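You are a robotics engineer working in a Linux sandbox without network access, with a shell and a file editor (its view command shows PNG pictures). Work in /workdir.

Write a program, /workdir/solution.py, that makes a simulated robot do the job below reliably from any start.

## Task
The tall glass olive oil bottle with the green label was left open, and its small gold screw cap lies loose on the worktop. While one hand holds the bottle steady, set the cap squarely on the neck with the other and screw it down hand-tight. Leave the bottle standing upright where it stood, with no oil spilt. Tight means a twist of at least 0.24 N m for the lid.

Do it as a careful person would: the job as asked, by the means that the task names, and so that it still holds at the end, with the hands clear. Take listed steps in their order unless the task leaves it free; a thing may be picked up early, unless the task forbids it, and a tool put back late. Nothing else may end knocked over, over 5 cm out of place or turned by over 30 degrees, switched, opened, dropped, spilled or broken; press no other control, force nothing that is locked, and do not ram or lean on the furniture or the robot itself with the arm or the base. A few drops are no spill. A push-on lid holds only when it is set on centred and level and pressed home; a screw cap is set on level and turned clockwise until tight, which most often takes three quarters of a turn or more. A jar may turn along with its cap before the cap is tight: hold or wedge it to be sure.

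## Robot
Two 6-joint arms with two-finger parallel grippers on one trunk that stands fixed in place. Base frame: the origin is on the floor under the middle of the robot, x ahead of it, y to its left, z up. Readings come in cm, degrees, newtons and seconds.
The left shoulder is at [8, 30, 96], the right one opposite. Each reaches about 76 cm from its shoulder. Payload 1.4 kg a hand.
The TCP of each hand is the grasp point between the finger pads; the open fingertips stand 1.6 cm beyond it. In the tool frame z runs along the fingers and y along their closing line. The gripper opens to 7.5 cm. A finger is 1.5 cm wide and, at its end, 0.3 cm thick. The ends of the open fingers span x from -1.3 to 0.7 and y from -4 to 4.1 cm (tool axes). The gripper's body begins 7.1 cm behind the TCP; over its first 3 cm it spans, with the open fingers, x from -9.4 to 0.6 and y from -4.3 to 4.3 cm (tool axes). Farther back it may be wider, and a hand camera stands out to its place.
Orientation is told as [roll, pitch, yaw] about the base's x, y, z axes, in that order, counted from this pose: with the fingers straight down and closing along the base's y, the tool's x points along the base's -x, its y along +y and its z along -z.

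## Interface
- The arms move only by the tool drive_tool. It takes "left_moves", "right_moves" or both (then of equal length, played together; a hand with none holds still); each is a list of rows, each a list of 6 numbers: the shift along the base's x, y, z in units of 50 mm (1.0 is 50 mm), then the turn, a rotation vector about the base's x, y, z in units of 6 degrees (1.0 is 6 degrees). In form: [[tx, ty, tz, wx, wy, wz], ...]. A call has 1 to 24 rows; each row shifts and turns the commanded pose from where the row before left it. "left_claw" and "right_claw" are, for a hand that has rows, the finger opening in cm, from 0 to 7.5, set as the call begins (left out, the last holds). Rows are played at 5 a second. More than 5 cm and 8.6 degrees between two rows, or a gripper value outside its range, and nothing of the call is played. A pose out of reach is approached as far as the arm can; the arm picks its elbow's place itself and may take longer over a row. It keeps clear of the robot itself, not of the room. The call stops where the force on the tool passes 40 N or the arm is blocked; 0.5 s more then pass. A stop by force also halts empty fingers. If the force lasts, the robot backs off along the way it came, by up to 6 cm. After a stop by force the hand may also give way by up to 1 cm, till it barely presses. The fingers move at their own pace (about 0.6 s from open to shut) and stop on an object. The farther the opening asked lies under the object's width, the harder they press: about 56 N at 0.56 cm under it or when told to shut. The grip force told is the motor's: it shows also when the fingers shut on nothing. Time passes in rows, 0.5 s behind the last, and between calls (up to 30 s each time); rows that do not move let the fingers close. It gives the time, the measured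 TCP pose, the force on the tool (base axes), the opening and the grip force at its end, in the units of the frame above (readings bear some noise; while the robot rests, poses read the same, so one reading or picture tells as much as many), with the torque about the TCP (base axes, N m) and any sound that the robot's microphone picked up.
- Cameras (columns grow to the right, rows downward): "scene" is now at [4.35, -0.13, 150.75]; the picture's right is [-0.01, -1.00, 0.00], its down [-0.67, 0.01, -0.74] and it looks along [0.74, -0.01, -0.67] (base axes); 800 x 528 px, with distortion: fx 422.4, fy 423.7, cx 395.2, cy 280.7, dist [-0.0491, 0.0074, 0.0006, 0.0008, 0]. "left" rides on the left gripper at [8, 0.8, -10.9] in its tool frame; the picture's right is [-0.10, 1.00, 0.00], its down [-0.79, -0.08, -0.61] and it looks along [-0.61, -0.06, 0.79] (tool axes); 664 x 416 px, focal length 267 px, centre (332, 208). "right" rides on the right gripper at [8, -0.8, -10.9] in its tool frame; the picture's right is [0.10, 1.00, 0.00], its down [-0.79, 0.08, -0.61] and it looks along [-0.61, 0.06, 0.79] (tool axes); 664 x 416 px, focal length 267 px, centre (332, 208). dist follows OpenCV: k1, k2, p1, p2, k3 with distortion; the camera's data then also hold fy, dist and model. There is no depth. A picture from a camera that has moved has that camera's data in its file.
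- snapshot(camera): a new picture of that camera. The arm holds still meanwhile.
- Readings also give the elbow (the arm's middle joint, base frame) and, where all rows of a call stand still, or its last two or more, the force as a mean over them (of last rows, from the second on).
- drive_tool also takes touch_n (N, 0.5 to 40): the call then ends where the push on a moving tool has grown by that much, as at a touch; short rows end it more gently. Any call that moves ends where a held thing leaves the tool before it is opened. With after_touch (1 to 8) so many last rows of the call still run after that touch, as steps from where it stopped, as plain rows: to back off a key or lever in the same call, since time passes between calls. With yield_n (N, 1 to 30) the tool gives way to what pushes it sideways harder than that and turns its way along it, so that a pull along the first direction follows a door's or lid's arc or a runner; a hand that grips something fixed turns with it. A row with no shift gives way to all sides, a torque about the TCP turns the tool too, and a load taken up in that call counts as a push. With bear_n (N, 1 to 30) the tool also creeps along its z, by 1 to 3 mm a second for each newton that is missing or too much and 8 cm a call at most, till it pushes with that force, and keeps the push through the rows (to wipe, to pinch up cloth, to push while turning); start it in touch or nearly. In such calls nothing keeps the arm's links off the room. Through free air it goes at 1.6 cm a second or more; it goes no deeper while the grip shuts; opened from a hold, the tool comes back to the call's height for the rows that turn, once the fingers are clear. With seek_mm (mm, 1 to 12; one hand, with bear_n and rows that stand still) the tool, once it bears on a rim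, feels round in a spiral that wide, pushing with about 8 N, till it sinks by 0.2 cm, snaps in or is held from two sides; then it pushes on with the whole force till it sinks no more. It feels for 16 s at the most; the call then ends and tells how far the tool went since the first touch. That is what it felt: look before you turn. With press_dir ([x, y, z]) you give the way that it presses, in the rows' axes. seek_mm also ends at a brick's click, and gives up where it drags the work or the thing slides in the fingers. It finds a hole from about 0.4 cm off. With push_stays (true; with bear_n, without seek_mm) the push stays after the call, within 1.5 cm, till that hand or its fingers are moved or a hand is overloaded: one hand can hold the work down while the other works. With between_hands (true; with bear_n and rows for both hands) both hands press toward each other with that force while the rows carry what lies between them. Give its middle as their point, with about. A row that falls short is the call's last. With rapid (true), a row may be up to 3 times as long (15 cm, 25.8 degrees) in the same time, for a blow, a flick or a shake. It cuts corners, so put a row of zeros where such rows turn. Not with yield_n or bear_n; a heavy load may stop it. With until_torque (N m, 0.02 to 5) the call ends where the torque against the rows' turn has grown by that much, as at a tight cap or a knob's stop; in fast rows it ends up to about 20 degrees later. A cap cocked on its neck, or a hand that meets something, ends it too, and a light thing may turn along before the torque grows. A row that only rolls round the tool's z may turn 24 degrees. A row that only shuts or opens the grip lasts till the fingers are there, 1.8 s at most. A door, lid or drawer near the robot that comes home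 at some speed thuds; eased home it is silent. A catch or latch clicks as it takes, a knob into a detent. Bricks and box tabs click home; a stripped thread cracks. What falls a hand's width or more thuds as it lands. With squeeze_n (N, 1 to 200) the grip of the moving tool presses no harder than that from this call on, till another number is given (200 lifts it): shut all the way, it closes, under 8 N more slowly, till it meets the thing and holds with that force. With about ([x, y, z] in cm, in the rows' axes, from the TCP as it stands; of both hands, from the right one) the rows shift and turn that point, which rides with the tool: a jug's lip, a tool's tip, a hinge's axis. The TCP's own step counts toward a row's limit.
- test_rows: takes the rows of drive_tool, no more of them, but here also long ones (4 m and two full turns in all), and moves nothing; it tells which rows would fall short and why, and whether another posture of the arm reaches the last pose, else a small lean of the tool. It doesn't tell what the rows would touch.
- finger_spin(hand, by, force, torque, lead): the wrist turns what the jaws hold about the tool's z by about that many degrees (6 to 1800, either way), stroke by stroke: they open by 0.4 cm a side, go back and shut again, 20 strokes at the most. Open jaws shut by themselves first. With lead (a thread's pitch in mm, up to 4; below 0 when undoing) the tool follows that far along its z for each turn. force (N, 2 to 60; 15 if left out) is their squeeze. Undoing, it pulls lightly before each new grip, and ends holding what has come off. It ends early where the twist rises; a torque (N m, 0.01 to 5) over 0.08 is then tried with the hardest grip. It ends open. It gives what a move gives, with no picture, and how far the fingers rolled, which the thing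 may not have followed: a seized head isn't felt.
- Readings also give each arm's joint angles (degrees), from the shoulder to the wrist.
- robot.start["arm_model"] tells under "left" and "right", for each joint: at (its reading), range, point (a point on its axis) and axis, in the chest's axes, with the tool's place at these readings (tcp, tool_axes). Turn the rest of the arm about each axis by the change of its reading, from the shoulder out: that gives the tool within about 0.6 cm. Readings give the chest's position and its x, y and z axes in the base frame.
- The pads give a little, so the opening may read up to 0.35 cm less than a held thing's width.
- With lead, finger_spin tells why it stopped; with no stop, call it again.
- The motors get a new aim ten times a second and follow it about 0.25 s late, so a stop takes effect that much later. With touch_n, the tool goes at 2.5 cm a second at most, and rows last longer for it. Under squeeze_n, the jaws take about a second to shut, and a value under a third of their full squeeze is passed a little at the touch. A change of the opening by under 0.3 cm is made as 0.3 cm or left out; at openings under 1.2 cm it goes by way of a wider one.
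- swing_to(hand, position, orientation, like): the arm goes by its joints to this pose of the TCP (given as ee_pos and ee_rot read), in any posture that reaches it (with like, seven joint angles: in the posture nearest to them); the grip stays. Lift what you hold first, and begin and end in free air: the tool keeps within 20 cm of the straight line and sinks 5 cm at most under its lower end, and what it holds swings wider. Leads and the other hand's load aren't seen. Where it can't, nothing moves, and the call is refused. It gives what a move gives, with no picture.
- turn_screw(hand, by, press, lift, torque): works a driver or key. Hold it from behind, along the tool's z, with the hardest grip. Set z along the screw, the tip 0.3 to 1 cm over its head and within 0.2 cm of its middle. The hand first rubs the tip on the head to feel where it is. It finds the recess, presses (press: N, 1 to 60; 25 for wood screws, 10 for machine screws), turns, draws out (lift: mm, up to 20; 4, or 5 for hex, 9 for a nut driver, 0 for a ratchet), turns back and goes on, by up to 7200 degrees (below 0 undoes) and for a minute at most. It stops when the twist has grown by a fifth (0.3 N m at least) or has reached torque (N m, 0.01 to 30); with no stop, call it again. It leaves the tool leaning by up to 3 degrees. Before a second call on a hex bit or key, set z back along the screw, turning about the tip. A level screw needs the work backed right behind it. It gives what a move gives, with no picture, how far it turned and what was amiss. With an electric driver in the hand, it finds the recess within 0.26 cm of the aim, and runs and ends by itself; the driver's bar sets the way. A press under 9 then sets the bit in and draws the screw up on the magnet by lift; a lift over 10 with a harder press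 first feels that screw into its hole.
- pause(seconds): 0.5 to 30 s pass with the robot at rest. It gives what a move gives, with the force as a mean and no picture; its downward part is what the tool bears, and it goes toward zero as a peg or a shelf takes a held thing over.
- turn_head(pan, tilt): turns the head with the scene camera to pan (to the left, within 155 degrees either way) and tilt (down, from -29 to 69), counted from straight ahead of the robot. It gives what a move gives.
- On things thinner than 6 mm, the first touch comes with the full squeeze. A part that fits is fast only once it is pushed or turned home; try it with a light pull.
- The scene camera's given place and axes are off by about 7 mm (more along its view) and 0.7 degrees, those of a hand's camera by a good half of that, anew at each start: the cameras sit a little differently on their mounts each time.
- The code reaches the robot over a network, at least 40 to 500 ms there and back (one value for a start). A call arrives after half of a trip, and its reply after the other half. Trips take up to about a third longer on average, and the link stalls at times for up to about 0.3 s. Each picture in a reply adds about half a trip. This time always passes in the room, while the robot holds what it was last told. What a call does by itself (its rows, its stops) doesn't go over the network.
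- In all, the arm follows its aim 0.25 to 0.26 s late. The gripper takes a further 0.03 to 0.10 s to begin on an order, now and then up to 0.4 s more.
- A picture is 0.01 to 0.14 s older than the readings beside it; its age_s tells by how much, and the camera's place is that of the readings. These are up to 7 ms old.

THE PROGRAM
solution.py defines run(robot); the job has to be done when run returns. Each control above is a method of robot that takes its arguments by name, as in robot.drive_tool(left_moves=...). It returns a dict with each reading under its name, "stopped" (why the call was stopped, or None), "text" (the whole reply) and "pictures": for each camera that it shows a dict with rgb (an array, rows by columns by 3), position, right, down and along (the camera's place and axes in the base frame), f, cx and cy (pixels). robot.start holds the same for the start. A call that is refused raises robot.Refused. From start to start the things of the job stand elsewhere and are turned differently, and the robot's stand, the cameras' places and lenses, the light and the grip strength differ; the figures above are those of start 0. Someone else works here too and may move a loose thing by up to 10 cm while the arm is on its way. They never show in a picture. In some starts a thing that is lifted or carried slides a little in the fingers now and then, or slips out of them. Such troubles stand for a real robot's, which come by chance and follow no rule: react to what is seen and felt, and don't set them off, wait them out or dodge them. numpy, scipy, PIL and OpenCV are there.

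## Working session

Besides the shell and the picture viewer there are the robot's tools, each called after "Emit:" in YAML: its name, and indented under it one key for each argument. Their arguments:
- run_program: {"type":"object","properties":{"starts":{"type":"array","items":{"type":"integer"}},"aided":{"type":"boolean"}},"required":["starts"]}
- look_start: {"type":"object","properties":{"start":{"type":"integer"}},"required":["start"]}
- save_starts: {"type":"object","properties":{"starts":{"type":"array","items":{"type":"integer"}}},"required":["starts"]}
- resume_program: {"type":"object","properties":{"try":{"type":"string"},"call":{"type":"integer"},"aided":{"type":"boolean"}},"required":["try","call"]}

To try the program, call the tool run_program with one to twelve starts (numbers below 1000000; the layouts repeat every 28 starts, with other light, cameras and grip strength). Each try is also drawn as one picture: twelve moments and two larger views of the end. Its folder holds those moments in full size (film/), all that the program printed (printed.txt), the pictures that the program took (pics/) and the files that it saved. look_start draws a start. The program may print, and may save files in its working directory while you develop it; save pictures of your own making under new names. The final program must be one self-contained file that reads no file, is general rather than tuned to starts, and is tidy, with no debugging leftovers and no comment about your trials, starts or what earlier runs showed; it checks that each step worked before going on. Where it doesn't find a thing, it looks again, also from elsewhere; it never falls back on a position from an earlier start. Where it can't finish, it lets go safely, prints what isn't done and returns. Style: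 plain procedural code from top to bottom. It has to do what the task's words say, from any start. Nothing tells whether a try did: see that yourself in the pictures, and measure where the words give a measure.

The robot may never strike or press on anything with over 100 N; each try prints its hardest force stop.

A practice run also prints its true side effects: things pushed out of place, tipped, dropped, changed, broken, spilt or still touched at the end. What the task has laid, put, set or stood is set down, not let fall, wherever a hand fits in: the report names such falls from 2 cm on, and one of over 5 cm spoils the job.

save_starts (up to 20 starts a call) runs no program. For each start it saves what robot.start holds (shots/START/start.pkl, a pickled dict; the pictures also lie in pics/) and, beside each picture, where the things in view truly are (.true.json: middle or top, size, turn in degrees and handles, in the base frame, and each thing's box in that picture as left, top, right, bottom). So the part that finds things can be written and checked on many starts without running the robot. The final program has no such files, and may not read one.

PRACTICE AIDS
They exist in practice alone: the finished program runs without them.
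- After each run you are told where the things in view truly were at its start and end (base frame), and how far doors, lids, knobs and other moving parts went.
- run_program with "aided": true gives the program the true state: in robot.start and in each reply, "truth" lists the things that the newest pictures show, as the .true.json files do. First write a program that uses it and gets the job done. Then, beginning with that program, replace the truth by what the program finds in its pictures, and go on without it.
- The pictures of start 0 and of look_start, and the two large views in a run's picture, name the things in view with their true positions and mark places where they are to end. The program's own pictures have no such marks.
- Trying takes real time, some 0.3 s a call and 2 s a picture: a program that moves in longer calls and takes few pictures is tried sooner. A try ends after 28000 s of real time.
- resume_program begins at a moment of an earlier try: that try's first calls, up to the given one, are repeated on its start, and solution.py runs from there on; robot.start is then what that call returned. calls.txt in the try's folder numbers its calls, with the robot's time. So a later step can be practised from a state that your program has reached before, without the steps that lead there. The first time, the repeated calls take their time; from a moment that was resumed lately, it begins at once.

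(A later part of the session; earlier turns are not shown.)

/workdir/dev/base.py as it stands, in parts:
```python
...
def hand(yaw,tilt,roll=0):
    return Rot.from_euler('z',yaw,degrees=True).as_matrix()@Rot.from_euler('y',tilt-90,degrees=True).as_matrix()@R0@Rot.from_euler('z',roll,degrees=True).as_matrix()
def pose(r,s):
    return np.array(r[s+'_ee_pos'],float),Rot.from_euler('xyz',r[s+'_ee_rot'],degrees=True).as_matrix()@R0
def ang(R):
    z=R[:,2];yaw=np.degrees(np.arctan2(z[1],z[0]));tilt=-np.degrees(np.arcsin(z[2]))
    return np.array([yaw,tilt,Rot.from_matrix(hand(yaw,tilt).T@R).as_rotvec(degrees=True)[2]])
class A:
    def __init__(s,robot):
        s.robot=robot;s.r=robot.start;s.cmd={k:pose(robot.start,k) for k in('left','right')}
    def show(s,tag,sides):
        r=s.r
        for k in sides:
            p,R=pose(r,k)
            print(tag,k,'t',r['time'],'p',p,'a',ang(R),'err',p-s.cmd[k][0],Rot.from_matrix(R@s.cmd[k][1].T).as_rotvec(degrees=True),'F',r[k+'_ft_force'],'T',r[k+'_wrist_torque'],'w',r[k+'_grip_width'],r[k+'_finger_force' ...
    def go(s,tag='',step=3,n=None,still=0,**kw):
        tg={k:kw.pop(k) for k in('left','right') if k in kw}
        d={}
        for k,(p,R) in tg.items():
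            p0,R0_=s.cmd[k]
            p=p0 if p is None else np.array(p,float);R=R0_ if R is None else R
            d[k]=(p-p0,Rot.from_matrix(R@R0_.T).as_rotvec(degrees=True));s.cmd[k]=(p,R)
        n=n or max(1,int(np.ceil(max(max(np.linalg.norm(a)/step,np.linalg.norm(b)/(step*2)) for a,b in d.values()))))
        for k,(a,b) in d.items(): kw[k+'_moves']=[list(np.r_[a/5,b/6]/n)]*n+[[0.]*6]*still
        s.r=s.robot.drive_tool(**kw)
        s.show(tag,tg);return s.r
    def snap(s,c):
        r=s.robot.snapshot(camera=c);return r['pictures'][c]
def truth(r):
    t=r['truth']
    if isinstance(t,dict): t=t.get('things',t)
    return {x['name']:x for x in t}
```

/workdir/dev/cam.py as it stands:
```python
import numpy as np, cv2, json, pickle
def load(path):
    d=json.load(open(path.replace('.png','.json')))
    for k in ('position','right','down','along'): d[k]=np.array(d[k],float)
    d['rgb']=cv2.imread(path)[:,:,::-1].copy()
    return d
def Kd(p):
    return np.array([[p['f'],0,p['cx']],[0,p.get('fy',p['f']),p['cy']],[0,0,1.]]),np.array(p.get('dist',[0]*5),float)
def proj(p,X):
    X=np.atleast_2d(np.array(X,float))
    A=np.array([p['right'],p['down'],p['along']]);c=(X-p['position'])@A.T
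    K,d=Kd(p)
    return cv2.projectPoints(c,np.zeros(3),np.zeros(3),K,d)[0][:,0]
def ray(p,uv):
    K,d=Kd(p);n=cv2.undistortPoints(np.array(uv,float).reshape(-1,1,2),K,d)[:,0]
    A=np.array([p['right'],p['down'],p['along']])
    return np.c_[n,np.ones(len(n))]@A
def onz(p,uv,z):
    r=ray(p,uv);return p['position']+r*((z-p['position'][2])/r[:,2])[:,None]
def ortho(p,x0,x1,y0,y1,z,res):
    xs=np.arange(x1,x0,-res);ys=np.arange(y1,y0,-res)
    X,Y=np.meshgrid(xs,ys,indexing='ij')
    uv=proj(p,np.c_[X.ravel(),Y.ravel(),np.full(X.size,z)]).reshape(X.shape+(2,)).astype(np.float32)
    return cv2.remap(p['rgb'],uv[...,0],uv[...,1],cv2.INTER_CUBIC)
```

```bash
cd /workdir/runs/003_start0; ls . pics; cat printed.txt | cut -c1-420 | head -80; head -20 calls.txt | cut -c1-200
```

```text
.:
calls.txt
film
film.png
pics
printed.txt
solution.py

pics:
000_left.json
000_left.png
000_right.json
000_right.png
000_scene.json
000_scene.png
003_left.json
003_left.png
004_right.json
004_right.png
007_right.json
007_right.png
009_right.json
009_right.png
013_left.json
013_left.png
014_right.json
014_right.png
016_left.json
016_left.png
017_scene.json
017_scene.png
019_left.json
019_left.png
021_left.json
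021_left.png
024_left.json
024_left.png
026_left.json
026_left.png
067_right.json
067_right.png
068_scene.json
068_scene.png
{'olive oil bottle': {'name': 'olive oil bottle', 'centre': [67.0, 10.0, 105.4], 'size': [6.2, 6.2, 28.8], 'yaw': -90.0, 'tilt': 0, 'foot_top_z': [91.0, 119.8]}, 'oven temperature dial': {'name': 'oven temperature dial', 'centre': [60.2, 63.0, 81.8], 'handles': [[59.9, 63.0, 81.8]], 'moves': 'turns', 'axis': [1.0, 0.0, 0.0], 'pivot': [61.3, 63.0, 81.8], 'now': 0.0, 'shut_open': [0.0, 260.0]}, 'lid': {'name': 'lid', '
up left t 1.8 p [ 38.01  27.94 104.47] a [-1.11 70.8  -0.86] err [ 0.01 -0.06 -0.53] [-0.28  0.8  -0.3 ] F [-1.5, 1.4, -4.2] T [0.0, -0.06, -0.02] w 7.49 0.0 q [3.7, 4.1, 0.0, 85.3, 71.4, 90.9, 3.3] stop None
up right t 1.8 p [ 37.97 -28.17 104.5 ] a [ 0.3 70.5 -0. ] err [-0.03 -0.17 -0.5 ] [-0.   0.5  0.3] F [-2.9, -1.5, -5.1] T [0.0, -0.07, 0.09] w 7.49 0.0 q [3.5, 3.8, 0.0, 85.5, 71.2, 91.1, 3.0] stop None
time: 1.8
left_ee_pos: [38.01, 27.94, 104.47]
left_ee_rot: [-0.3, -19.2, -0.2]
left_ft_force: [-1.5, 1.4, -4.2]
left_wrist_torque: [0.0, -0.06, -0.02]
left_grip_width: 7.49
left_finger_force: 0.0
left_joint angles: [3.7, 4.1, 0.0, 85.3, 71.4, 90.9, 3.3]
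left_elbow: [9.89, 29.69, 122.3]
right_ee_pos: [37.97, -28.17, 104.5]
right_ee_rot: [0.0, -19.5, 0.3]
right_ft_force: [-2.9, -1.5, -5.1]
right_wrist_torque: [0.0, -0.07, 0.09]
right_grip_width: 7.49
right_finger_force: 0.0
right_joint angles: [3.5, 3.8, 0.0, 85.5, 71.2, 91.1, 3.0]
right_elbow: [9.7, -29.79, 122.31]
left joints allow a turn about the tool's z of: [130.0, -120.0]
right joints allow a turn about the tool's z of: [120.0, -130.0]
chest position: [0.0, 0.01, 95.99]
chest axes: [[1.0, 0.0, 0.0], [0.0, 1.0, 0.0], [0.0, 0.0, 1.0]]
head pan, tilt: [-0.8, 42.2]
dict_keys(['stopped', 'text', 'time', 'left_ee_pos', 'left_ee_rot', 'left_ft_force', 'left_wrist_torque', 'left_grip_width', 'left_finger_force', 'left_joint angles', 'left_elbow', 'right_ee_pos', 'right_ee_rot', 'right_ft_force', 'right_wrist_torque', 'right_grip_width', 'right_finger_force', 'right_joint angles', 'right_elbow', "left joints allow a turn about the tool's z of", "right joints allow a turn about the t
fw left t 3.7 p [ 45.14  22.27 107.87] a [-14.43  40.8   -0.09] err [ 0.14  0.27 -0.13] [0.14 0.79 0.62] F [2.3, 1.0, 0.6] T [0.0, 0.08, 0.09] w 7.49 0.0 q [10.1, -4.8, 0.0, 98.1, 37.6, 86.8, -2.7] stop None
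fw right t 3.7 p [ 47.69 -18.22 107.86] a [14.73 45.7   0.31] err [-0.31 -0.22 -0.14] [ 0.03  0.73 -0.49] F [1.5, -1.1, -0.3] T [0.07, 0.13, -0.03] w 7.49 0.0 q [16.0, 6.9, 0.0, 83.2, 45.5, 90.9, 1.2] stop None
taken dict_keys(['stopped', 'text', 'taken', 'truth', 'pictures']) [{'name': 'olive oil bottle', 'centre': [67.0, 10.0, 105.4], 'size': [6.2, 6.2, 28.8], 'yaw': -90.0, 'tilt': 0, 'foot_top_z': [91.0, 119.8]}, {'name': 'lid', 'centre': [70.0, -4.0, 92.0], 'size': [3.3, 3.3, 2.0], 'yaw': -90.0, 'tilt': 0, 'foot_top_z': [91.0, 93.0]}]
cap right t 5.9 p [ 59.89  -8.03 100.64] a [21.46 44.6  -0.1 ] err [-0.11 -0.03  0.64] [ 0.08 -0.4  -0.47] F [-11.2, -5.2, -4.7] T [0.09, -0.09, -0.02] w 7.49 0.1 q [22.3, 41.2, 0.0, 51.7, 41.7, 90.6, 0.5] stop None
cap2 right t 7.4 p [64.88 -6.   96.92] a [21.64 32.6   0.13] err [-0.12  0.    0.92] [ 0.25 -0.33 -0.43] F [-3.1, -1.2, 0.9] T [-0.01, 0.05, -0.01] w 7.49 0.1 q [22.3, 44.6, 0.0, 62.0, 16.1, 90.5, 0.5] stop None
back right t 10.0 p [ 48.17 -17.72 107.87] a [15.1   0.59 -0.11] err [ 0.17  0.28 -0.13] [-0.25  0.54  0.1 ] F [4.3, 2.2, 1.4] T [0.06, 0.1, -0.06] w 7.49 0.0 q [16.9, -12.0, 0.0, 137.4, -34.8, 91.8, -0.1] stop None
neck left t 12.4 p [ 54.95  14.33 121.62] a [-18.    -4.2    0.07] err [-0.05  0.33 -0.38] [0.31 0.74 0.  ] F [-2.6, 1.2, 1.1] T [0.09, 0.12, 0.0] w 7.49 0.1 q [17.6, -0.1, 0.0, 99.7, -13.7, 89.6, 0.0] stop None
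neck left t 14.5 p [ 66.83  10.27 124.6 ] a [-18.1   -5.6    0.05] err [-0.17  0.27  0.6 ] [-0.14 -0.59 -0.1 ] F [-9.5, 4.0, -5.5] T [0.01, -0.12, -0.04] w 7.49 0.0 q [18.0, 31.3, 0.0, 53.8, -0.7, 89.8, 0.0] stop None
neck left t 15.7 p [ 67.41   9.96 121.12] a [-18.2   -3.6    0.04] err [ 0.41 -0.04 -0.88] [ 0.48  1.32 -0.2 ] F [8.7, -1.3, 3.5] T [0.03, 0.14, -0.06] w 7.49 0.0 q [18.1, 31.3, 0.0, 60.0, -4.9, 89.9, 0.0] stop None
neck left t 17.4 p [ 66.8   10.25 122.61] a [ 4.82 -5.58 -0.47] err [-0.2   0.25  0.61] [-0.42 -0.62 -0.22] F [-7.3, 4.2, -3.9] T [-0.03, -0.05, -0.07] w 7.49 0.0 q [25.7, 34.8, 0.0, 53.2, -4.5, 120.4, -2.8] stop None
neck left t 19.9 p [ 66.78   9.92 122.57] a [-40.03  -5.87   0.58] err [-0.22 -0.08  0.57] [-0.12 -1.04  0.03] F [-8.4, 0.8, -5.1] T [-0.01, -0.11, 0.08] w 7.49 0.0 q [10.9, 34.4, 0.0, 54.2, -5.4, 61.1, 2.7] stop None
neck left t 21.6 p [ 67.33  10.   121.23] a [-18.29  -4.1   -0.18] err [ 0.33  0.   -0.77] [ 0.11  0.91 -0.31] F [8.5, -2.1, 3.7] T [0.02, 0.1, -0.08] w 7.49 0.0 q [18.0, 30.9, 0.0, 60.8, -5.8, 89.8, 0.2] stop None
y left t 22.6 p [ 67.34  10.   121.2 ] a [-18.29  -4.1   -0.19] err [ 0.34 -0.1  -0.8 ] [ 0.11  0.92 -0.31] F [5.1, -2.0, 2.7] T [0.0, 0.06, -0.02] w 7.49 0.0 q [18.0, 30.9, 0.0, 60.8, -5.8, 89.7, 0.2] stop None
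y left t 23.5 p [ 67.34  10.12 121.13] a [-18.29  -4.    -0.18] err [ 0.34 -0.08 -0.87] [ 0.14  1.01 -0.31] F [7.6, -3.6, 2.7] T [-0.02, 0.08, 0.01] w 7.49 0.1 q [17.8, 30.8, 0.0, 61.2, -5.9, 89.6, 0.2] stop None
y left t 24.4 p [ 67.37  10.17 121.1 ] a [-18.19  -3.9   -0.18] err [ 0.37 -0.13 -0.9 ] [ 0.18  1.1  -0.21] F [4.3, -1.4, 2.2] T [0.01, 0.07, -0.01] w 7.49 0.1 q [17.8, 30.8, 0.0, 61.2, -5.9, 89.6, 0.2] stop None
y left t 25.3 p [ 67.34  10.29 121.16] a [-18.19  -4.    -0.17] err [ 0.34 -0.11 -0.84] [ 0.15  1.01 -0.21] F [12.4, -3.5, 4.6] T [0.01, 0.16, 0.05] w 7.49 0.1 q [17.7, 30.6, 0.0, 61.3, -6.0, 89.6, 0.2] stop None
y left t 26.1 p [ 67.36  10.31 121.11] a [-18.09  -4.    -0.17] err [ 0.36 -0.19 -0.89] [ 0.15  1.01 -0.11] F [3.6, -1.2, 0.6] T [-0.01, 0.01, 0.04] w 7.49 0.0 q [17.7, 30.7, 0.0, 61.3, -6.0, 89.6, 0.2] stop None
y left t 27.0 p [ 67.34  10.29 121.16] a [-18.09  -4.    -0.17] err [ 0.34 -0.11 -0.84] [ 0.15  1.01 -0.11] F [6.6, -3.2, 1.1] T [-0.02, 0.01, 0.01] w 7.49 0.0 q [17.7, 30.6, 0.0, 61.3, -6.0, 89.6, 0.2] stop None
y left t 27.8 p [ 67.33  10.2  121.13] a [-18.19  -4.    -0.17] err [ 0.33 -0.1  -0.87] [ 0.15  1.01 -0.21] F [4.7, -1.1, 1.7] T [-0.04, 0.03, 0.05] w 7.49 0.1 q [17.8, 30.7, 0.0, 61.4, -6.0, 89.6, 0.2] stop None
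y left t 28.7 p [ 67.3   10.12 121.14] a [-18.29  -4.    -0.17] err [ 0.3  -0.08 -0.86] [ 0.15  1.01 -0.31] F [4.0, -1.1, 0.5] T [-0.01, 0.07, -0.04] w 7.49 0.0 q [17.9, 30.7, 0.0, 61.4, -6.0, 89.7, 0.2] stop None
y left t 29.5 p [ 67.28  10.06 121.13] a [-18.19  -4.    -0.18] err [ 0.28 -0.04 -0.87] [ 0.14  1.01 -0.21] F [2.5, -1.1, 0.6] T [-0.04, 0.05, -0.04] w 7.49 0.1 q [17.9, 30.7, 0.0, 61.3, -6.0, 89.7, 0.2] stop None
y left t 30.4 p [ 67.27  10.03 121.13] a [-18.19  -4.    -0.18] err [ 0.27  0.03 -0.87] [ 0.14  1.01 -0.21] F [3.4, -0.7, -0.1] T [0.0, 0.06, -0.04] w 7.49 0.0 q [18.0, 30.7, 0.0, 61.3, -6.0, 89.7, 0.2] stop None
y left t 31.2 p [ 67.27  10.02 121.11] a [-18.29  -4.    -0.18] err [ 0.27  0.12 -0.89] [ 0.14  1.01 -0.31] F [-1.4, 1.0, -2.9] T [-0.04, 0.0, -0.04] w 7.49 0.0 q [18.0, 30.7, 0.0, 61.4, -6.0, 89.7, 0.2] stop None
x left t 32.0 p [ 67.29  10.04 121.15] a [-18.19  -4.1   -0.19] err [ 0.19  0.14 -0.85] [ 0.1   0.92 -0.21] F [-8.4, 4.0, -5.7] T [-0.08, -0.05, -0.01] w 7.49 0.0 q [18.0, 30.7, 0.0, 61.3, -6.0, 89.7, 0.2] stop None
x left t 32.9 p [ 67.24   9.98 121.27] a [-18.29  -4.2   -0.18] err [ 0.04  0.08 -0.73] [ 0.08  0.82 -0.31] F [-2.6, 0.9, -2.5] T [-0.07, 0.0, -0.04] w 7.49 0.1 q [18.0, 30.7, 0.0, 61.2, -6.1, 89.7, 0.2] stop None
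x left t 33.7 p [ 67.25  10.   121.68] a [-18.19  -4.7   -0.18] err [-0.05  0.1  -0.32] [-0.08  0.34 -0.21] F [-6.5, 2.5, -3.0] T [-0.04, -0.03, 0.01] w 7.49 0.0 q [18.0, 30.7, 0.0, 60.7, -6.1, 89.7, 0.2] stop None
x left t 34.6 p [ 67.19  10.   122.33] a [-18.29  -5.4   -0.17] err [-0.21  0.1   0.33] [-0.28 -0.32 -0.31] F [-6.3, 2.6, -4.5] T [-0.01, -0.01, -0.03] w 7.49 0.0 q [18.0, 30.8, 0.0, 59.7, -5.9, 89.7, 0.2] stop None
x left t 35.4 p [ 67.26  10.06 122.44] a [-18.29  -5.5   -0.16] err [-0.24  0.16  0.44] [-0.31 -0.42 -0.31] F [-7.3, 1.8, -3.8] T [-0.05, -0.03, -0.03] w 7.49 0.0 q [18.0, 30.9, 0.0, 59.5, -5.8, 89.7, 0.2] stop None
x left t 36.3 p [ 67.25  10.03 122.45] a [-18.29  -5.5   -0.16] err [-0.15  0.13  0.45] [-0.31 -0.42 -0.31] F [-4.6, 1.6, -2.2] T [-0.04, -0.06, -0.03] w 7.49 0.0 q [18.0, 30.9, 0.0, 59.4, -5.8, 89.7, 0.2] stop None
x left t 37.1 p [ 67.26   9.97 122.45] a [-18.29  -5.5   -0.16] err [-0.04  0.07  0.45] [-0.31 -0.42 -0.31] F [-0.5, 0.0, -0.6] T [-0.05, 0.01, -0.02] w 7.49 0.1 q [18.0, 30.9, 0.0, 59.4, -5.8, 89.7, 0.2] stop None
x left t 38.0 p [ 67.26   9.96 122.11] a [-18.29  -5.1   -0.17] err [0.06 0.06 0.11] [-0.19 -0.04 -0.31] F [5.0, -1.4, 2.3] T [-0.06, 0.06, -0.03] w 7.49 0.0 q [18.0, 30.9, 0.0, 59.8, -5.8, 89.7, 0.2] stop None
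x left t 38.8 p [ 67.29   9.92 121.49] a [-18.29  -4.4   -0.17] err [ 0.19  0.02 -0.51] [ 0.03  0.63 -0.31] F [5.0, -0.7, 2.0] T [0.01, 0.04, -0.03] w 7.49 0.0 q [18.1, 30.9, 0.0, 60.6, -5.9, 89.8, 0.2] stop None
x left t 39.6 p [ 67.27   9.88 121.4 ] a [-18.29  -4.3   -0.18] err [ 0.27 -0.02 -0.6 ] [ 0.05  0.72 -0.31] F [11.5, -3.5, 6.0] T [-0.04, 0.08, -0.02] w 7.49 0.0 q [18.1, 30.9, 0.0, 60.7, -5.9, 89.8, 0.2] stop None
x left t 40.5 p [ 67.27   9.86 121.2 ] a [-18.29  -4.1   -0.19] err [ 0.37 -0.04 -0.8 ] [ 0.11  0.92 -0.31] F [6.5, -1.9, 2.9] T [-0.01, 0.09, -0.07] w 7.49 0.0 q [18.2, 30.8, 0.0, 61.0, -5.9, 89.9, 0.2] stop None
z left t 41.3 p [ 67.26   9.88 121.2 ] a [-18.29  -4.1   -0.18] err [ 0.36 -0.02 -1.  ] [ 0.11  0.91 -0.31] F [4.8, -1.4, 1.6] T [-0.06, 0.03, -0.05] w 7.49 0.0 q [18.2, 30.8, 0.0, 61.0, -5.9, 89.9, 0.2] stop None
z left t 42.2 p [ 67.25   9.85 121.19] a [-18.29  -4.    -0.18] err [ 0.35 -0.05 -1.21] [ 0.14  1.01 -0.31] F [-0.5, -0.9, -2.8] T [-0.04, -0.05, -0.03] w 7.49 0.1 q [18.2, 30.8, 0.0, 61.0, -5.8, 89.9, 0.2] stop None
z left t 43.0 p [ 67.15   9.83 122.03] a [-18.29  -4.7   -0.18] err [ 0.25 -0.07 -0.57] [-0.08  0.34 -0.31] F [-2.1, 1.3, -2.8] T [-0.09, -0.05, -0.07] w 7.49 0.0 q [18.2, 30.8, 0.0, 59.8, -5.3, 89.9, 0.2] stop None
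z left t 43.9 p [ 67.05   9.89 122.42] a [-18.29  -4.9   -0.18] err [ 0.15 -0.01 -0.38] [-0.14  0.15 -0.31] F [4.6, -1.0, 0.7] T [-0.02, 0.01, -0.04] w 7.49 0.0 q [18.2, 30.7, 0.0, 59.0, -4.6, 89.9, 0.2] stop None
z left t 44.8 p [ 66.99   9.93 122.76] a [-18.29  -4.8   -0.18] err [ 0.09  0.03 -0.24] [-0.1   0.25 -0.31] F [-10.2, 2.2, -5.6] T [-0.04, -0.08, -0.02] w 7.49 0.0 q [18.2, 30.8, 0.0, 58.2, -3.8, 89.9, 0.2] stop None
z left t 45.6 p [ 66.98   9.92 122.78] a [-18.29  -4.9   -0.18] err [ 0.08  0.02 -0.02] [-0.14  0.15 -0.31] F [5.1, -1.7, 3.1] T [0.0, 0.04, -0.06] w 7.49 0.1 q [18.2, 30.8, 0.0, 58.3, -3.9, 89.9, 0.2] stop None
z left t 46.5 p [ 66.99   9.93 122.75] a [-18.29  -4.9   -0.17] err [0.09 0.03 0.15] [-0.13  0.15 -0.31] F [2.8, 0.0, 1.6] T [-0.01, 0.03, -0.02] w 7.49 0.2 q [18.2, 30.8, 0.0, 58.3, -3.9, 89.9, 0.2] stop None
z left t 47.4 p [ 67.03   9.87 122.42] a [-18.29  -4.8   -0.18] err [ 0.13 -0.03  0.02] [-0.1   0.25 -0.31] F [9.7, -2.6, 4.9] T [0.07, 0.14, -0.05] w 7.49 0.1 q [18.2, 30.8, 0.0, 59.0, -4.5, 89.9, 0.2] stop None
z left t 48.3 p [ 67.15   9.85 121.88] a [-18.29  -4.4   -0.17] err [ 0.25 -0.05 -0.32] [ 0.03  0.63 -0.31] F [4.7, -1.8, 1.8] T [0.03, 0.1, -0.06] w 7.49 0.0 q [18.2, 30.8, 0.0, 59.9, -5.1, 89.9, 0.2] stop None
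z left t 49.1 p [ 67.19   9.79 121.38] a [-18.29  -4.2   -0.17] err [ 0.29 -0.11 -0.62] [ 0.09  0.82 -0.31] F [10.3, -2.4, 5.0] T [0.02, 0.14, -0.07] w 7.49 0.0 q [18.2, 30.7, 0.0, 60.9, -5.8, 89.9, 0.2] stop None
z left t 50.0 p [ 67.25   9.82 120.9 ] a [-18.29  -3.9   -0.17] err [ 0.35 -0.08 -0.9 ] [ 0.18  1.1  -0.31] F [5.7, -1.9, 2.1] T [0.0, 0.07, -0.05] w 7.49 0.0 q [18.2, 30.7, 0.0, 61.7, -6.4, 89.9, 0.2] stop None
hold right t 52.7 p [ 56.95   7.85 101.43] a [ 7.9  -0.37  0.93] err [-0.05 -0.15  0.43] [ 0.97 -0.24 -0.1 ] F [-7.0, -6.8, -0.3] T [0.14, -0.1, 0.06] w 7.49 0.1 q [45.9, 40.4, 0.0, 87.8, -38.6, 128.0, 0.6] stop None
1 1.8 s drive_tool
2 3.7 s drive_tool
3 3.8 s snapshot
4 4.0 s snapshot
5 5.9 s drive_tool
6 6.0 s snapshot
7 7.4 s drive_tool
8 7.5 s snapshot
9 10.0 s drive_tool
10 12.4 s drive_tool
11 12.5 s snapshot
12 12.7 s snapshot
13 14.5 s drive_tool
14 14.6 s snapshot
15 14.8 s snapshot
16 15.7 s drive_tool
17 15.9 s snapshot
18 17.4 s drive_tool
19 17.6 s snapshot
20 19.9 s drive_tool
```

```bash
cd /workdir; cat > dev/mont.py <<'E'
import sys,cv2,numpy as np,glob
def mont(files,out,cols=3,w=664,h=416):
    ims=[]
    for f in files:
        im=cv2.resize(cv2.imread(f),(w,h),interpolation=cv2.INTER_AREA);cv2.putText(im,'/'.join(f.split('/')[-3::2]),(3,14),0,0.45,(0,255,255),1);ims.append(im)
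    while len(ims)%cols: ims.append(np.zeros_like(ims[0]))
    cv2.imwrite(out,np.vstack([np.hstack(ims[i:i+cols]) for i in range(0,len(ims),cols)]))
if __name__=='__main__':
    mont(sys.argv[3:],sys.argv[1],int(sys.argv[2]))
E
cd runs/003_start0/pics; python3 /workdir/dev/mont.py /tmp/a.png 3 003_left.png 004_right.png 007_right.png 009_right.png 013_left.png 014_right.png 016_left.png 019_left.png 021_left.png 024_left.png 067_right.png 068_scene.png
```

```text
(no output)
```

View /tmp/a.png

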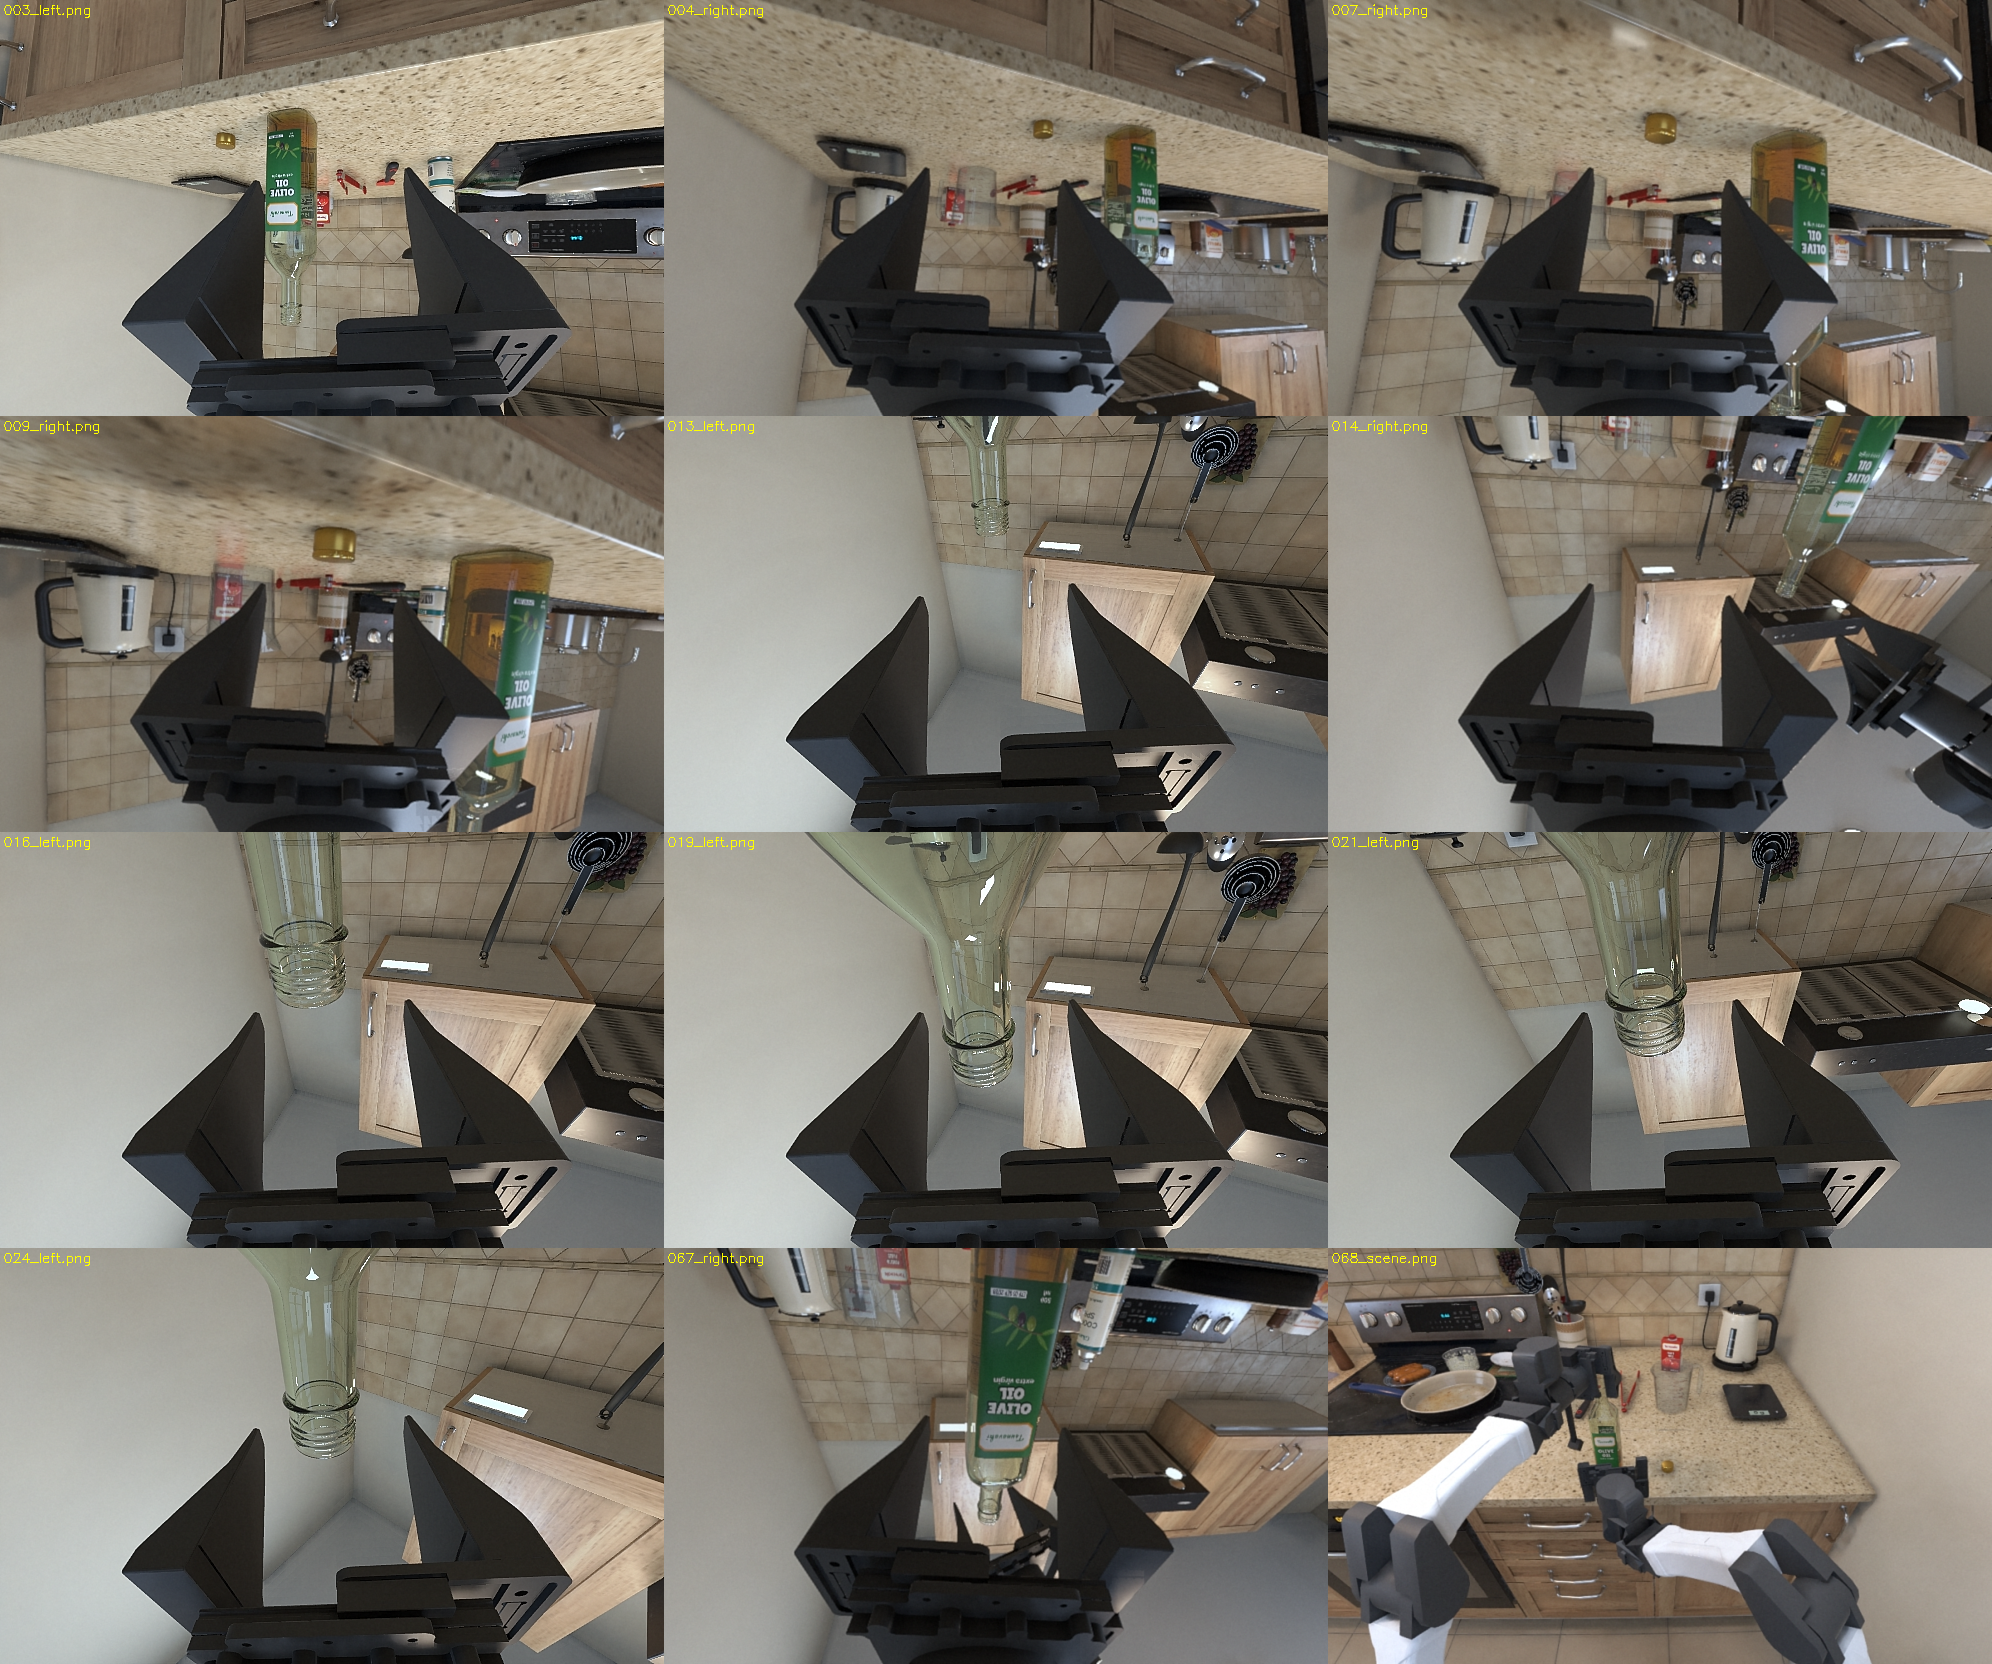

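```bash
cd /workdir/runs/003_start0/pics; python3 -c "
import cv2,numpy as np
def crop(f,x,y,r=65,s=4):
    im=cv2.imread(f)[y-r:y+r,x-r:x+r]
    return cv2.resize(im,None,fx=s,fy=s,interpolation=cv2.INTER_CUBIC)[::-1,::-1]
a=[crop('016_left.png',305,125),crop('019_left.png',315,215),crop('021_left.png',318,180),crop('024_left.png',322,170),crop('009_right.png',333,130),crop('013_left.png',327,100)]
cv2.imwrite('/tmp/a.png',np.vstack([np.hstack(a[:3]),np.hstack(a[3:])]))
"
```

```text
(no output)
```

View /tmp/a.png

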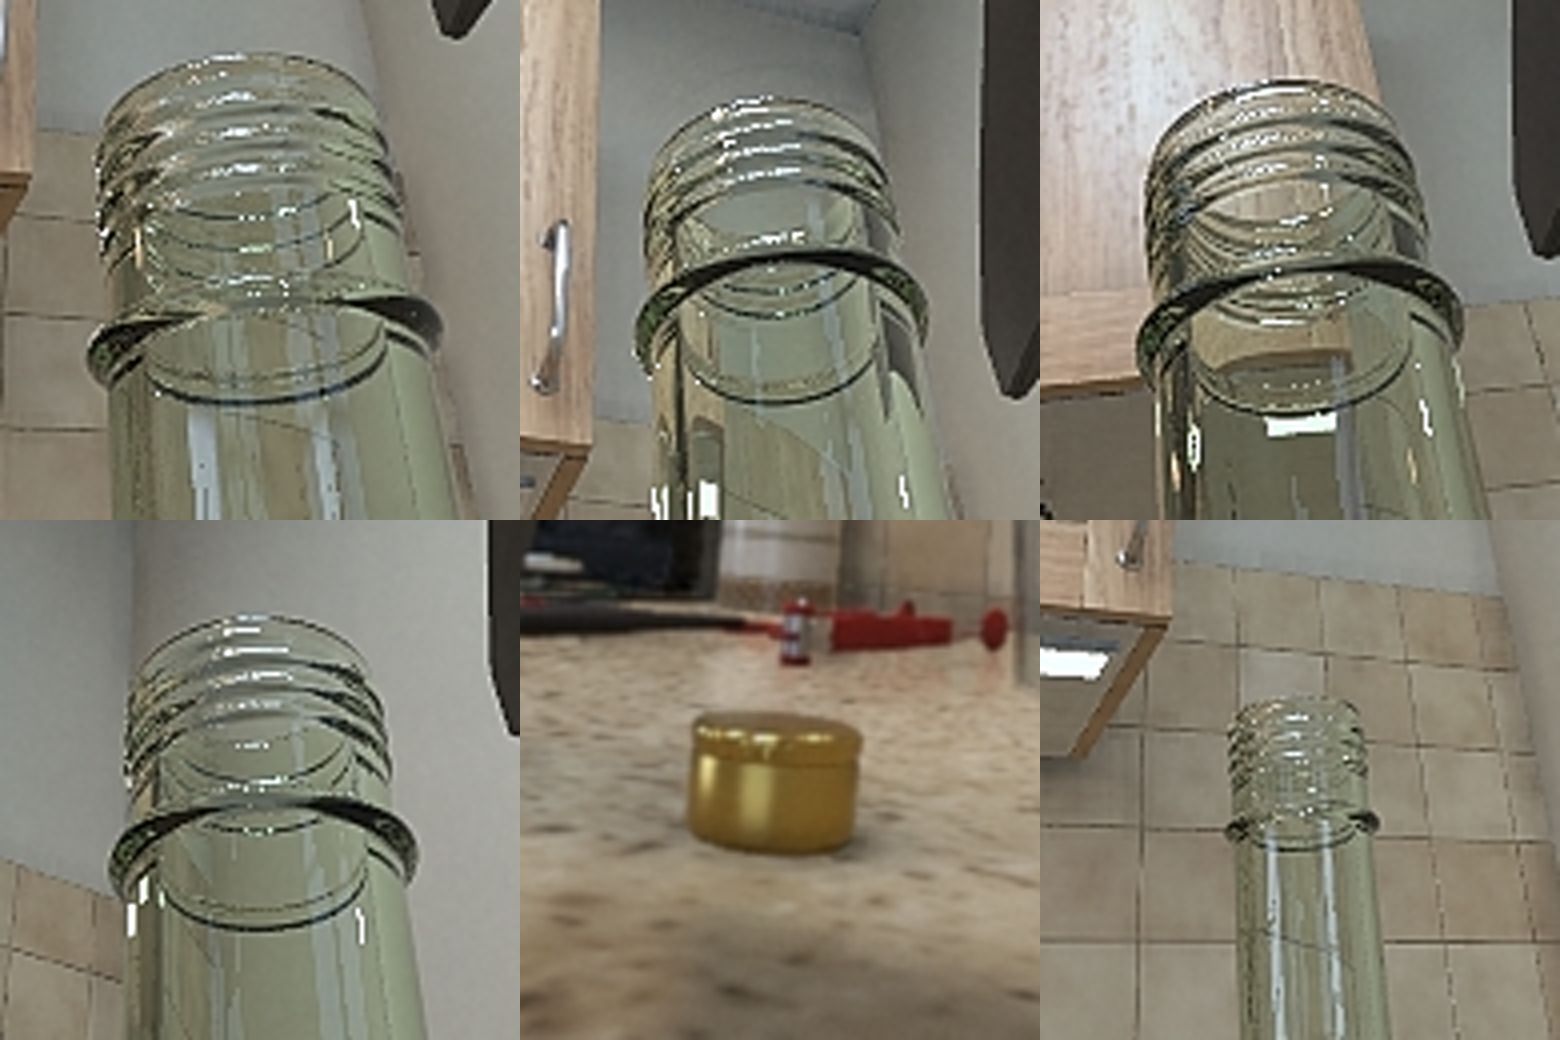

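```bash
cd /workdir/dev; cat > vp.py <<'E'
from cam import *
from scipy.spatial.transform import Rotation as Rot
def lines(p,hand=True):
    g=cv2.cvtColor(p['rgb'],cv2.COLOR_RGB2GRAY)
    L=cv2.createLineSegmentDetector().detect(g)[0][:,0].astype(float)
    ln=np.hypot(L[:,2]-L[:,0],L[:,3]-L[:,1])
    keep=ln>14
    if hand:
        m=(L[:,:2]+L[:,2:])/2
        keep&=~((m[:,1]>155)&(np.abs(m[:,0]-335)<60+(m[:,1]-130)*1.15))
    L=L[keep];ln=ln[keep]
    a=ray(p,L[:,:2]);b=ray(p,L[:,2:])
    a/=np.linalg.norm(a,axis=1)[:,None];b/=np.linalg.norm(b,axis=1)[:,None]
    n=np.cross(a,b);n/=np.linalg.norm(n,axis=1)[:,None]
    m=a+b;m/=np.linalg.norm(m,axis=1)[:,None]
    return L,ln,n,m
def manhattan(p,hand=True):
    L,ln,n,m=lines(p,hand)
    best=None
    g=np.arange(-9,9.1,1.5)
    G=np.array(np.meshgrid(g,g,g)).reshape(3,-1).T
    Rs=Rot.from_rotvec(G,degrees=True).as_matrix()
    e=np.abs(np.einsum('kij,nj->kni',Rs,n)).min(2)
    sc=(np.exp(-(e/0.02)**2)*ln).sum(1)
    R=Rs[sc.argmax()]
    for s in (0.03,0.02,0.015,0.01,0.01,0.007,0.007,0.007):
        nn=n@R.T;k=np.abs(nn).argmin(1);e=nn[np.arange(len(nn)),k]
        J=np.cross(nn,np.eye(3)[k]);sig=np.hypot(s,0.3/ln)
        w=ln/sig**2/(1+(e/sig)**2)**2/40
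        H=(J*w[:,None]).T@J+np.eye(3)*100
        R=Rot.from_rotvec(-np.linalg.solve(H,(J*w[:,None]).T@e)).as_matrix()@R
    return R,np.degrees(np.sqrt(np.diag(np.linalg.inv(H)))),(L,k,np.abs(e)<2*sig)
if __name__=='__main__':
    import sys,glob
    np.set_printoptions(suppress=True,precision=2)
    for f in sys.argv[1:]:
        p=load(f);R,sd,(L,k,ok)=manhattan(p,'scene' not in f)
        print(f[-14:],Rot.from_matrix(R).as_rotvec(degrees=True),sd,[int((ok&(k==i)).sum()) for i in range(3)],len(k))
E
python3 vp.py ../runs/003_start0/pics/*.png; for i in 1 2 3 4 5 6 7 8; do python3 vp.py ../shots/$i/pics/*.png; done
```

```text
s/000_left.png [-2.03  2.52  3.98] [0.14 0.12 0.07] [17, 40, 16] 89
/000_right.png [ 0.85 -0.94 -0.39] [0.19 0.19 0.11] [12, 30, 14] 88
/000_scene.png [ 0.35  0.07 -0.1 ] [0.08 0.22 0.08] [30, 140, 63] 469
s/003_left.png [-2.81  3.87  1.3 ] [0.11 0.18 0.23] [7, 74, 22] 169
/004_right.png [ 0.4  -0.28 -0.21] [0.17 0.13 0.21] [5, 46, 27] 120
/007_right.png [ 0.43 -0.16 -0.05] [0.2  0.14 0.21] [8, 51, 22] 151
/009_right.png [-0.18 -0.24 -0.34] [0.18 0.32 0.32] [9, 62, 22] 184
s/013_left.png [-1.4   3.86 -1.52] [0.1  0.25 0.22] [12, 72, 47] 178
/014_right.png [-0.16 -0.28  0.77] [0.13 0.15 0.31] [20, 51, 51] 184
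s/016_left.png [-1.23  4.06 -1.79] [0.09 0.24 0.23] [11, 68, 53] 175
/017_scene.png [ 0.28  0.03 -0.16] [0.08 0.18 0.09] [21, 129, 67] 454
s/019_left.png [-1.3   4.2  -1.68] [0.1  0.27 0.24] [11, 72, 47] 199
s/021_left.png [-0.59  2.43 -1.74] [0.1  0.17 0.18] [13, 81, 66] 208
s/024_left.png [-1.28  5.31 -2.15] [0.09 0.26 0.25] [2, 66, 42] 151
s/026_left.png [-1.32  4.21 -1.64] [0.11 0.29 0.24] [13, 62, 42] 186
/067_right.png [-0.79 -0.89  0.62] [0.1  0.13 0.3 ] [15, 71, 53] 209
/068_scene.png [ 0.27  0.02 -0.14] [0.09 0.18 0.1 ] [23, 142, 65] 470
s/000_left.png [-0.36 -2.12 -1.17] [0.14 0.13 0.08] [13, 59, 18] 132
/000_right.png [-0.28 -2.4   2.25] [0.15 0.11 0.09] [14, 54, 18] 117
/000_scene.png [-0.48 -0.36 -0.48] [0.07 0.21 0.07] [32, 152, 37] 466
s/000_left.png [ 0.25  1.47 -2.23] [0.13 0.1  0.07] [21, 47, 32] 122
/000_right.png [ 0.84 -4.33 -3.33] [0.2  0.18 0.1 ] [8, 44, 20] 100
/000_scene.png [-0.12 -0.   -0.21] [0.06 0.1  0.1 ] [42, 188, 106] 558
s/000_left.png [-0.74  1.09 -0.64] [0.15 0.13 0.08] [18, 27, 15] 70
/000_right.png [-1.64  0.36 -2.38] [0.23 0.19 0.1 ] [9, 27, 18] 80
/000_scene.png [-0.31 -0.39  0.28] [0.07 0.19 0.1 ] [32, 148, 67] 453
s/000_left.png [ 1.04 -2.48  1.02] [0.12 0.12 0.07] [14, 49, 23] 115
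/000_right.png [-0.45 -1.53  0.74] [0.16 0.15 0.1 ] [13, 38, 17] 103
/000_scene.png [-0.39  0.37 -0.9 ] [0.16 0.11 0.12] [40, 81, 38] 335
s/000_left.png [ 0.37 -4.13  0.04] [0.14 0.13 0.08] [14, 35, 19] 87
/000_right.png [-1.49 -1.53 -1.95] [0.19 0.19 0.1 ] [12, 26, 16] 84
/000_scene.png [-0.14 -0.14 -0.16] [0.08 0.16 0.08] [35, 162, 75] 490
s/000_left.png [-3.58  0.52 -0.92] [0.16 0.12 0.08] [20, 47, 27] 123
/000_right.png [-1.24 -0.26 -1.96] [0.19 0.16 0.12] [6, 20, 17] 72
/000_scene.png [-1.3   0.22  0.49] [0.21 0.25 0.07] [35, 117, 19] 392
s/000_left.png [ 1.55 -1.41  3.35] [0.15 0.14 0.1 ] [15, 40, 19] 103
/000_right.png [ 2.27 -1.27  1.63] [0.15 0.12 0.09] [12, 37, 20] 103
/000_scene.png [-0.4  -0.53 -0.09] [0.08 0.08 0.08] [46, 168, 81] 529
s/000_left.png [-1.28  2.22  2.49] [0.16 0.12 0.08] [15, 38, 23] 99
/000_right.png [ 1.7  -1.28 -0.29] [0.18 0.17 0.1 ] [11, 40, 16] 93
/000_scene.png [-0.2   0.79 -0.06] [0.08 0.16 0.11] [34, 151, 71] 487
```

```bash
cd /workdir; python3 - <<'E'
s=open('dev/base.py').read()
s=s.replace("""print(tag,k,'t',r['time'],'p',p,'a',ang(R),'err',p-s.cmd[k][0],Rot.from_matrix(R@s.cmd[k][1].T).as_rotvec(degrees=True),'F',r[k+'_ft_force'],'T',r[k+'_wrist_torque'],'w',r[k+'_grip_width'],r[k+'_finger_force'],'q',r[k+'_joint angles'],'stop',r['stopped'])""",
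"""f=lambda v,n=1:' '.join(f'{x:.{n}f}' for x in v)
            print(f"{tag} {k[0]} t{r['time']} p {f(p,2)} a {f(ang(R))} e {f(p-s.cmd[k][0],2)} | {f(ang(R)-ang(s.cmd[k][1]))} F {f(r[k+'_ft_force'],0)} T {f(r[k+'_wrist_torque'],2)} w {r[k+'_grip_width']} {r[k+'_finger_force']}",(' q '+f(np.array(r[k+'_joint angles'])[[0,1,3,4,5,6]])) if s.verbose else '',r['stopped'] or '',*[l for l in r['text'].split('\\n') if not l.startswith(('time','left','right','chest','head'))])""")
s=s.replace("class A:\n","class A:\n    verbose=False\n")
s=s.replace("""r=s.robot.snapshot(camera=c);return r['pictures'][c]""","""r=s.robot.snapshot(camera=c);s.T=truth(r) if 'truth' in r else {};return r['pictures'][c]
    def lid(s,c='scene'):
        s.snap(c)
        print('   truth',*[(k[:5],v['centre'],v['yaw'],v['tilt'],{a:b for a,b in v.items() if a not in('name','centre','size','yaw','tilt','foot_top_z')} or '') for k,v in s.T.items() if k in('lid','olive oil bottle')])
        return np.array(s.T['lid']['centre']) if 'lid' in s.T else None""")
v=open('dev/vp.py').read().split("if __name__")[0].replace('from cam import *','')
c=open('dev/cam.py').read()
open('dev/base.py','w').write(s+c+v+'''
def tilt_err(a,k):
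    p=a.snap(k);R,sd,_=manhattan(p);Rm=pose(a.r,k)[1]
    d=ang(R@Rm)-ang(Rm);print('   true-read angles',k,d,sd);return d
''')
E
cat > dev/e2.py <<'E'
def run(robot):
    a=A(robot);T=truth(robot.start)
    b=np.array(T['olive oil bottle']['centre']);c=np.array(T['lid']['centre'])
    a.go('up',left=((38,28,105),hand(0,70)),right=((38,-28,105),hand(0,70)))
    az=np.degrees(np.arctan2(c[1]+30,c[0]-6));u=np.array([np.cos(np.radians(az)),np.sin(np.radians(az)),0])
    a.go('fw',left=((42,25,108),hand(-15,40)),right=(c-10*u+(0,0,10),hand(az,40)))
    tilt_err(a,'right')
    a.go('over',right=(c+(0,0,3),hand(az,38)));a.snap('right')
    a.verbose=True
    for z in (1.5,0.5,0,-0.5,-1,-1.5,-2,-3,-4): a.go(f'dn{z}',right=(c+(0,0,z),None),still=2)
    a.snap('right')
    a.go('rel',right=(c+(0,0,0),None))
    a.verbose=False
    a.go('close',right=(None,None),right_claw=0,squeeze_n=15,still=2);a.lid('right')
    a.go('lift',right=(c+(0,0,2.5),None));a.lid('right')
    st=np.array([b[0]-2.5,c[1],92])
    a.go('carry',right=(st+(0,0,2.5),None));a.lid('right')
    a.go('set',right=(st+(0,0,-0.5),None),step=1);a.lid('right')
    a.go('open',right=(None,None),right_claw=7.5,still=2);c=a.lid('right')
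    a.go('up',right=(c+(0,0,3),None))
    a.go('level',right=(c+(0,0,3),hand(az,-3)));d=tilt_err(a,'right');a.lid()
    a.go('level',right=(c+(0,0,3),hand(az,-3-d[1],-d[2])));d=tilt_err(a,'right')
    a.verbose=True
    for z in (1,0,-0.5,-1,-1.5,-2,-3): a.go(f'dn{z}',right=(c+(0,0,z),None),still=2)
    a.lid();a.snap('left')
    a.go('rel',right=(c+(0,0,-0.5),None))
    a.verbose=False
    a.go('close',right=(None,None),right_claw=0,squeeze_n=20,still=2);a.lid();a.snap('right')
    a.go('lift',right=(c+(0,0,5),None));a.lid('right')
    a.go('lift',right=(c+(0,0,18),None));a.lid('right');tilt_err(a,'right')
    a.go('lift',right=(c+(0,0,31),None));a.lid('right');tilt_err(a,'right')
    az=np.degrees(np.arctan2(b[1]+30,b[0]-6))
    a.go('over',right=((b[0],b[1],123),hand(az,-3-d[1],-d[2])));a.lid('right');tilt_err(a,'right')
    a.go('lh',left=((b[0]-12,b[1]+2,104),hand(-5,20)));tilt_err(a,'left')
    a.go('lh',left=((b[0]-8,b[1]+0.7,101),hand(-5,5)));tilt_err(a,'left')
    a.go('lh',left=((b[0],b[1],101),hand(-5,5)));a.snap('left')
    a.go('grip',left=(None,None),left_claw=0,squeeze_n=40,still=2);a.snap('left');a.lid()
E
cat dev/base.py dev/e2.py > solution.py
```

```text
(no output)
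```

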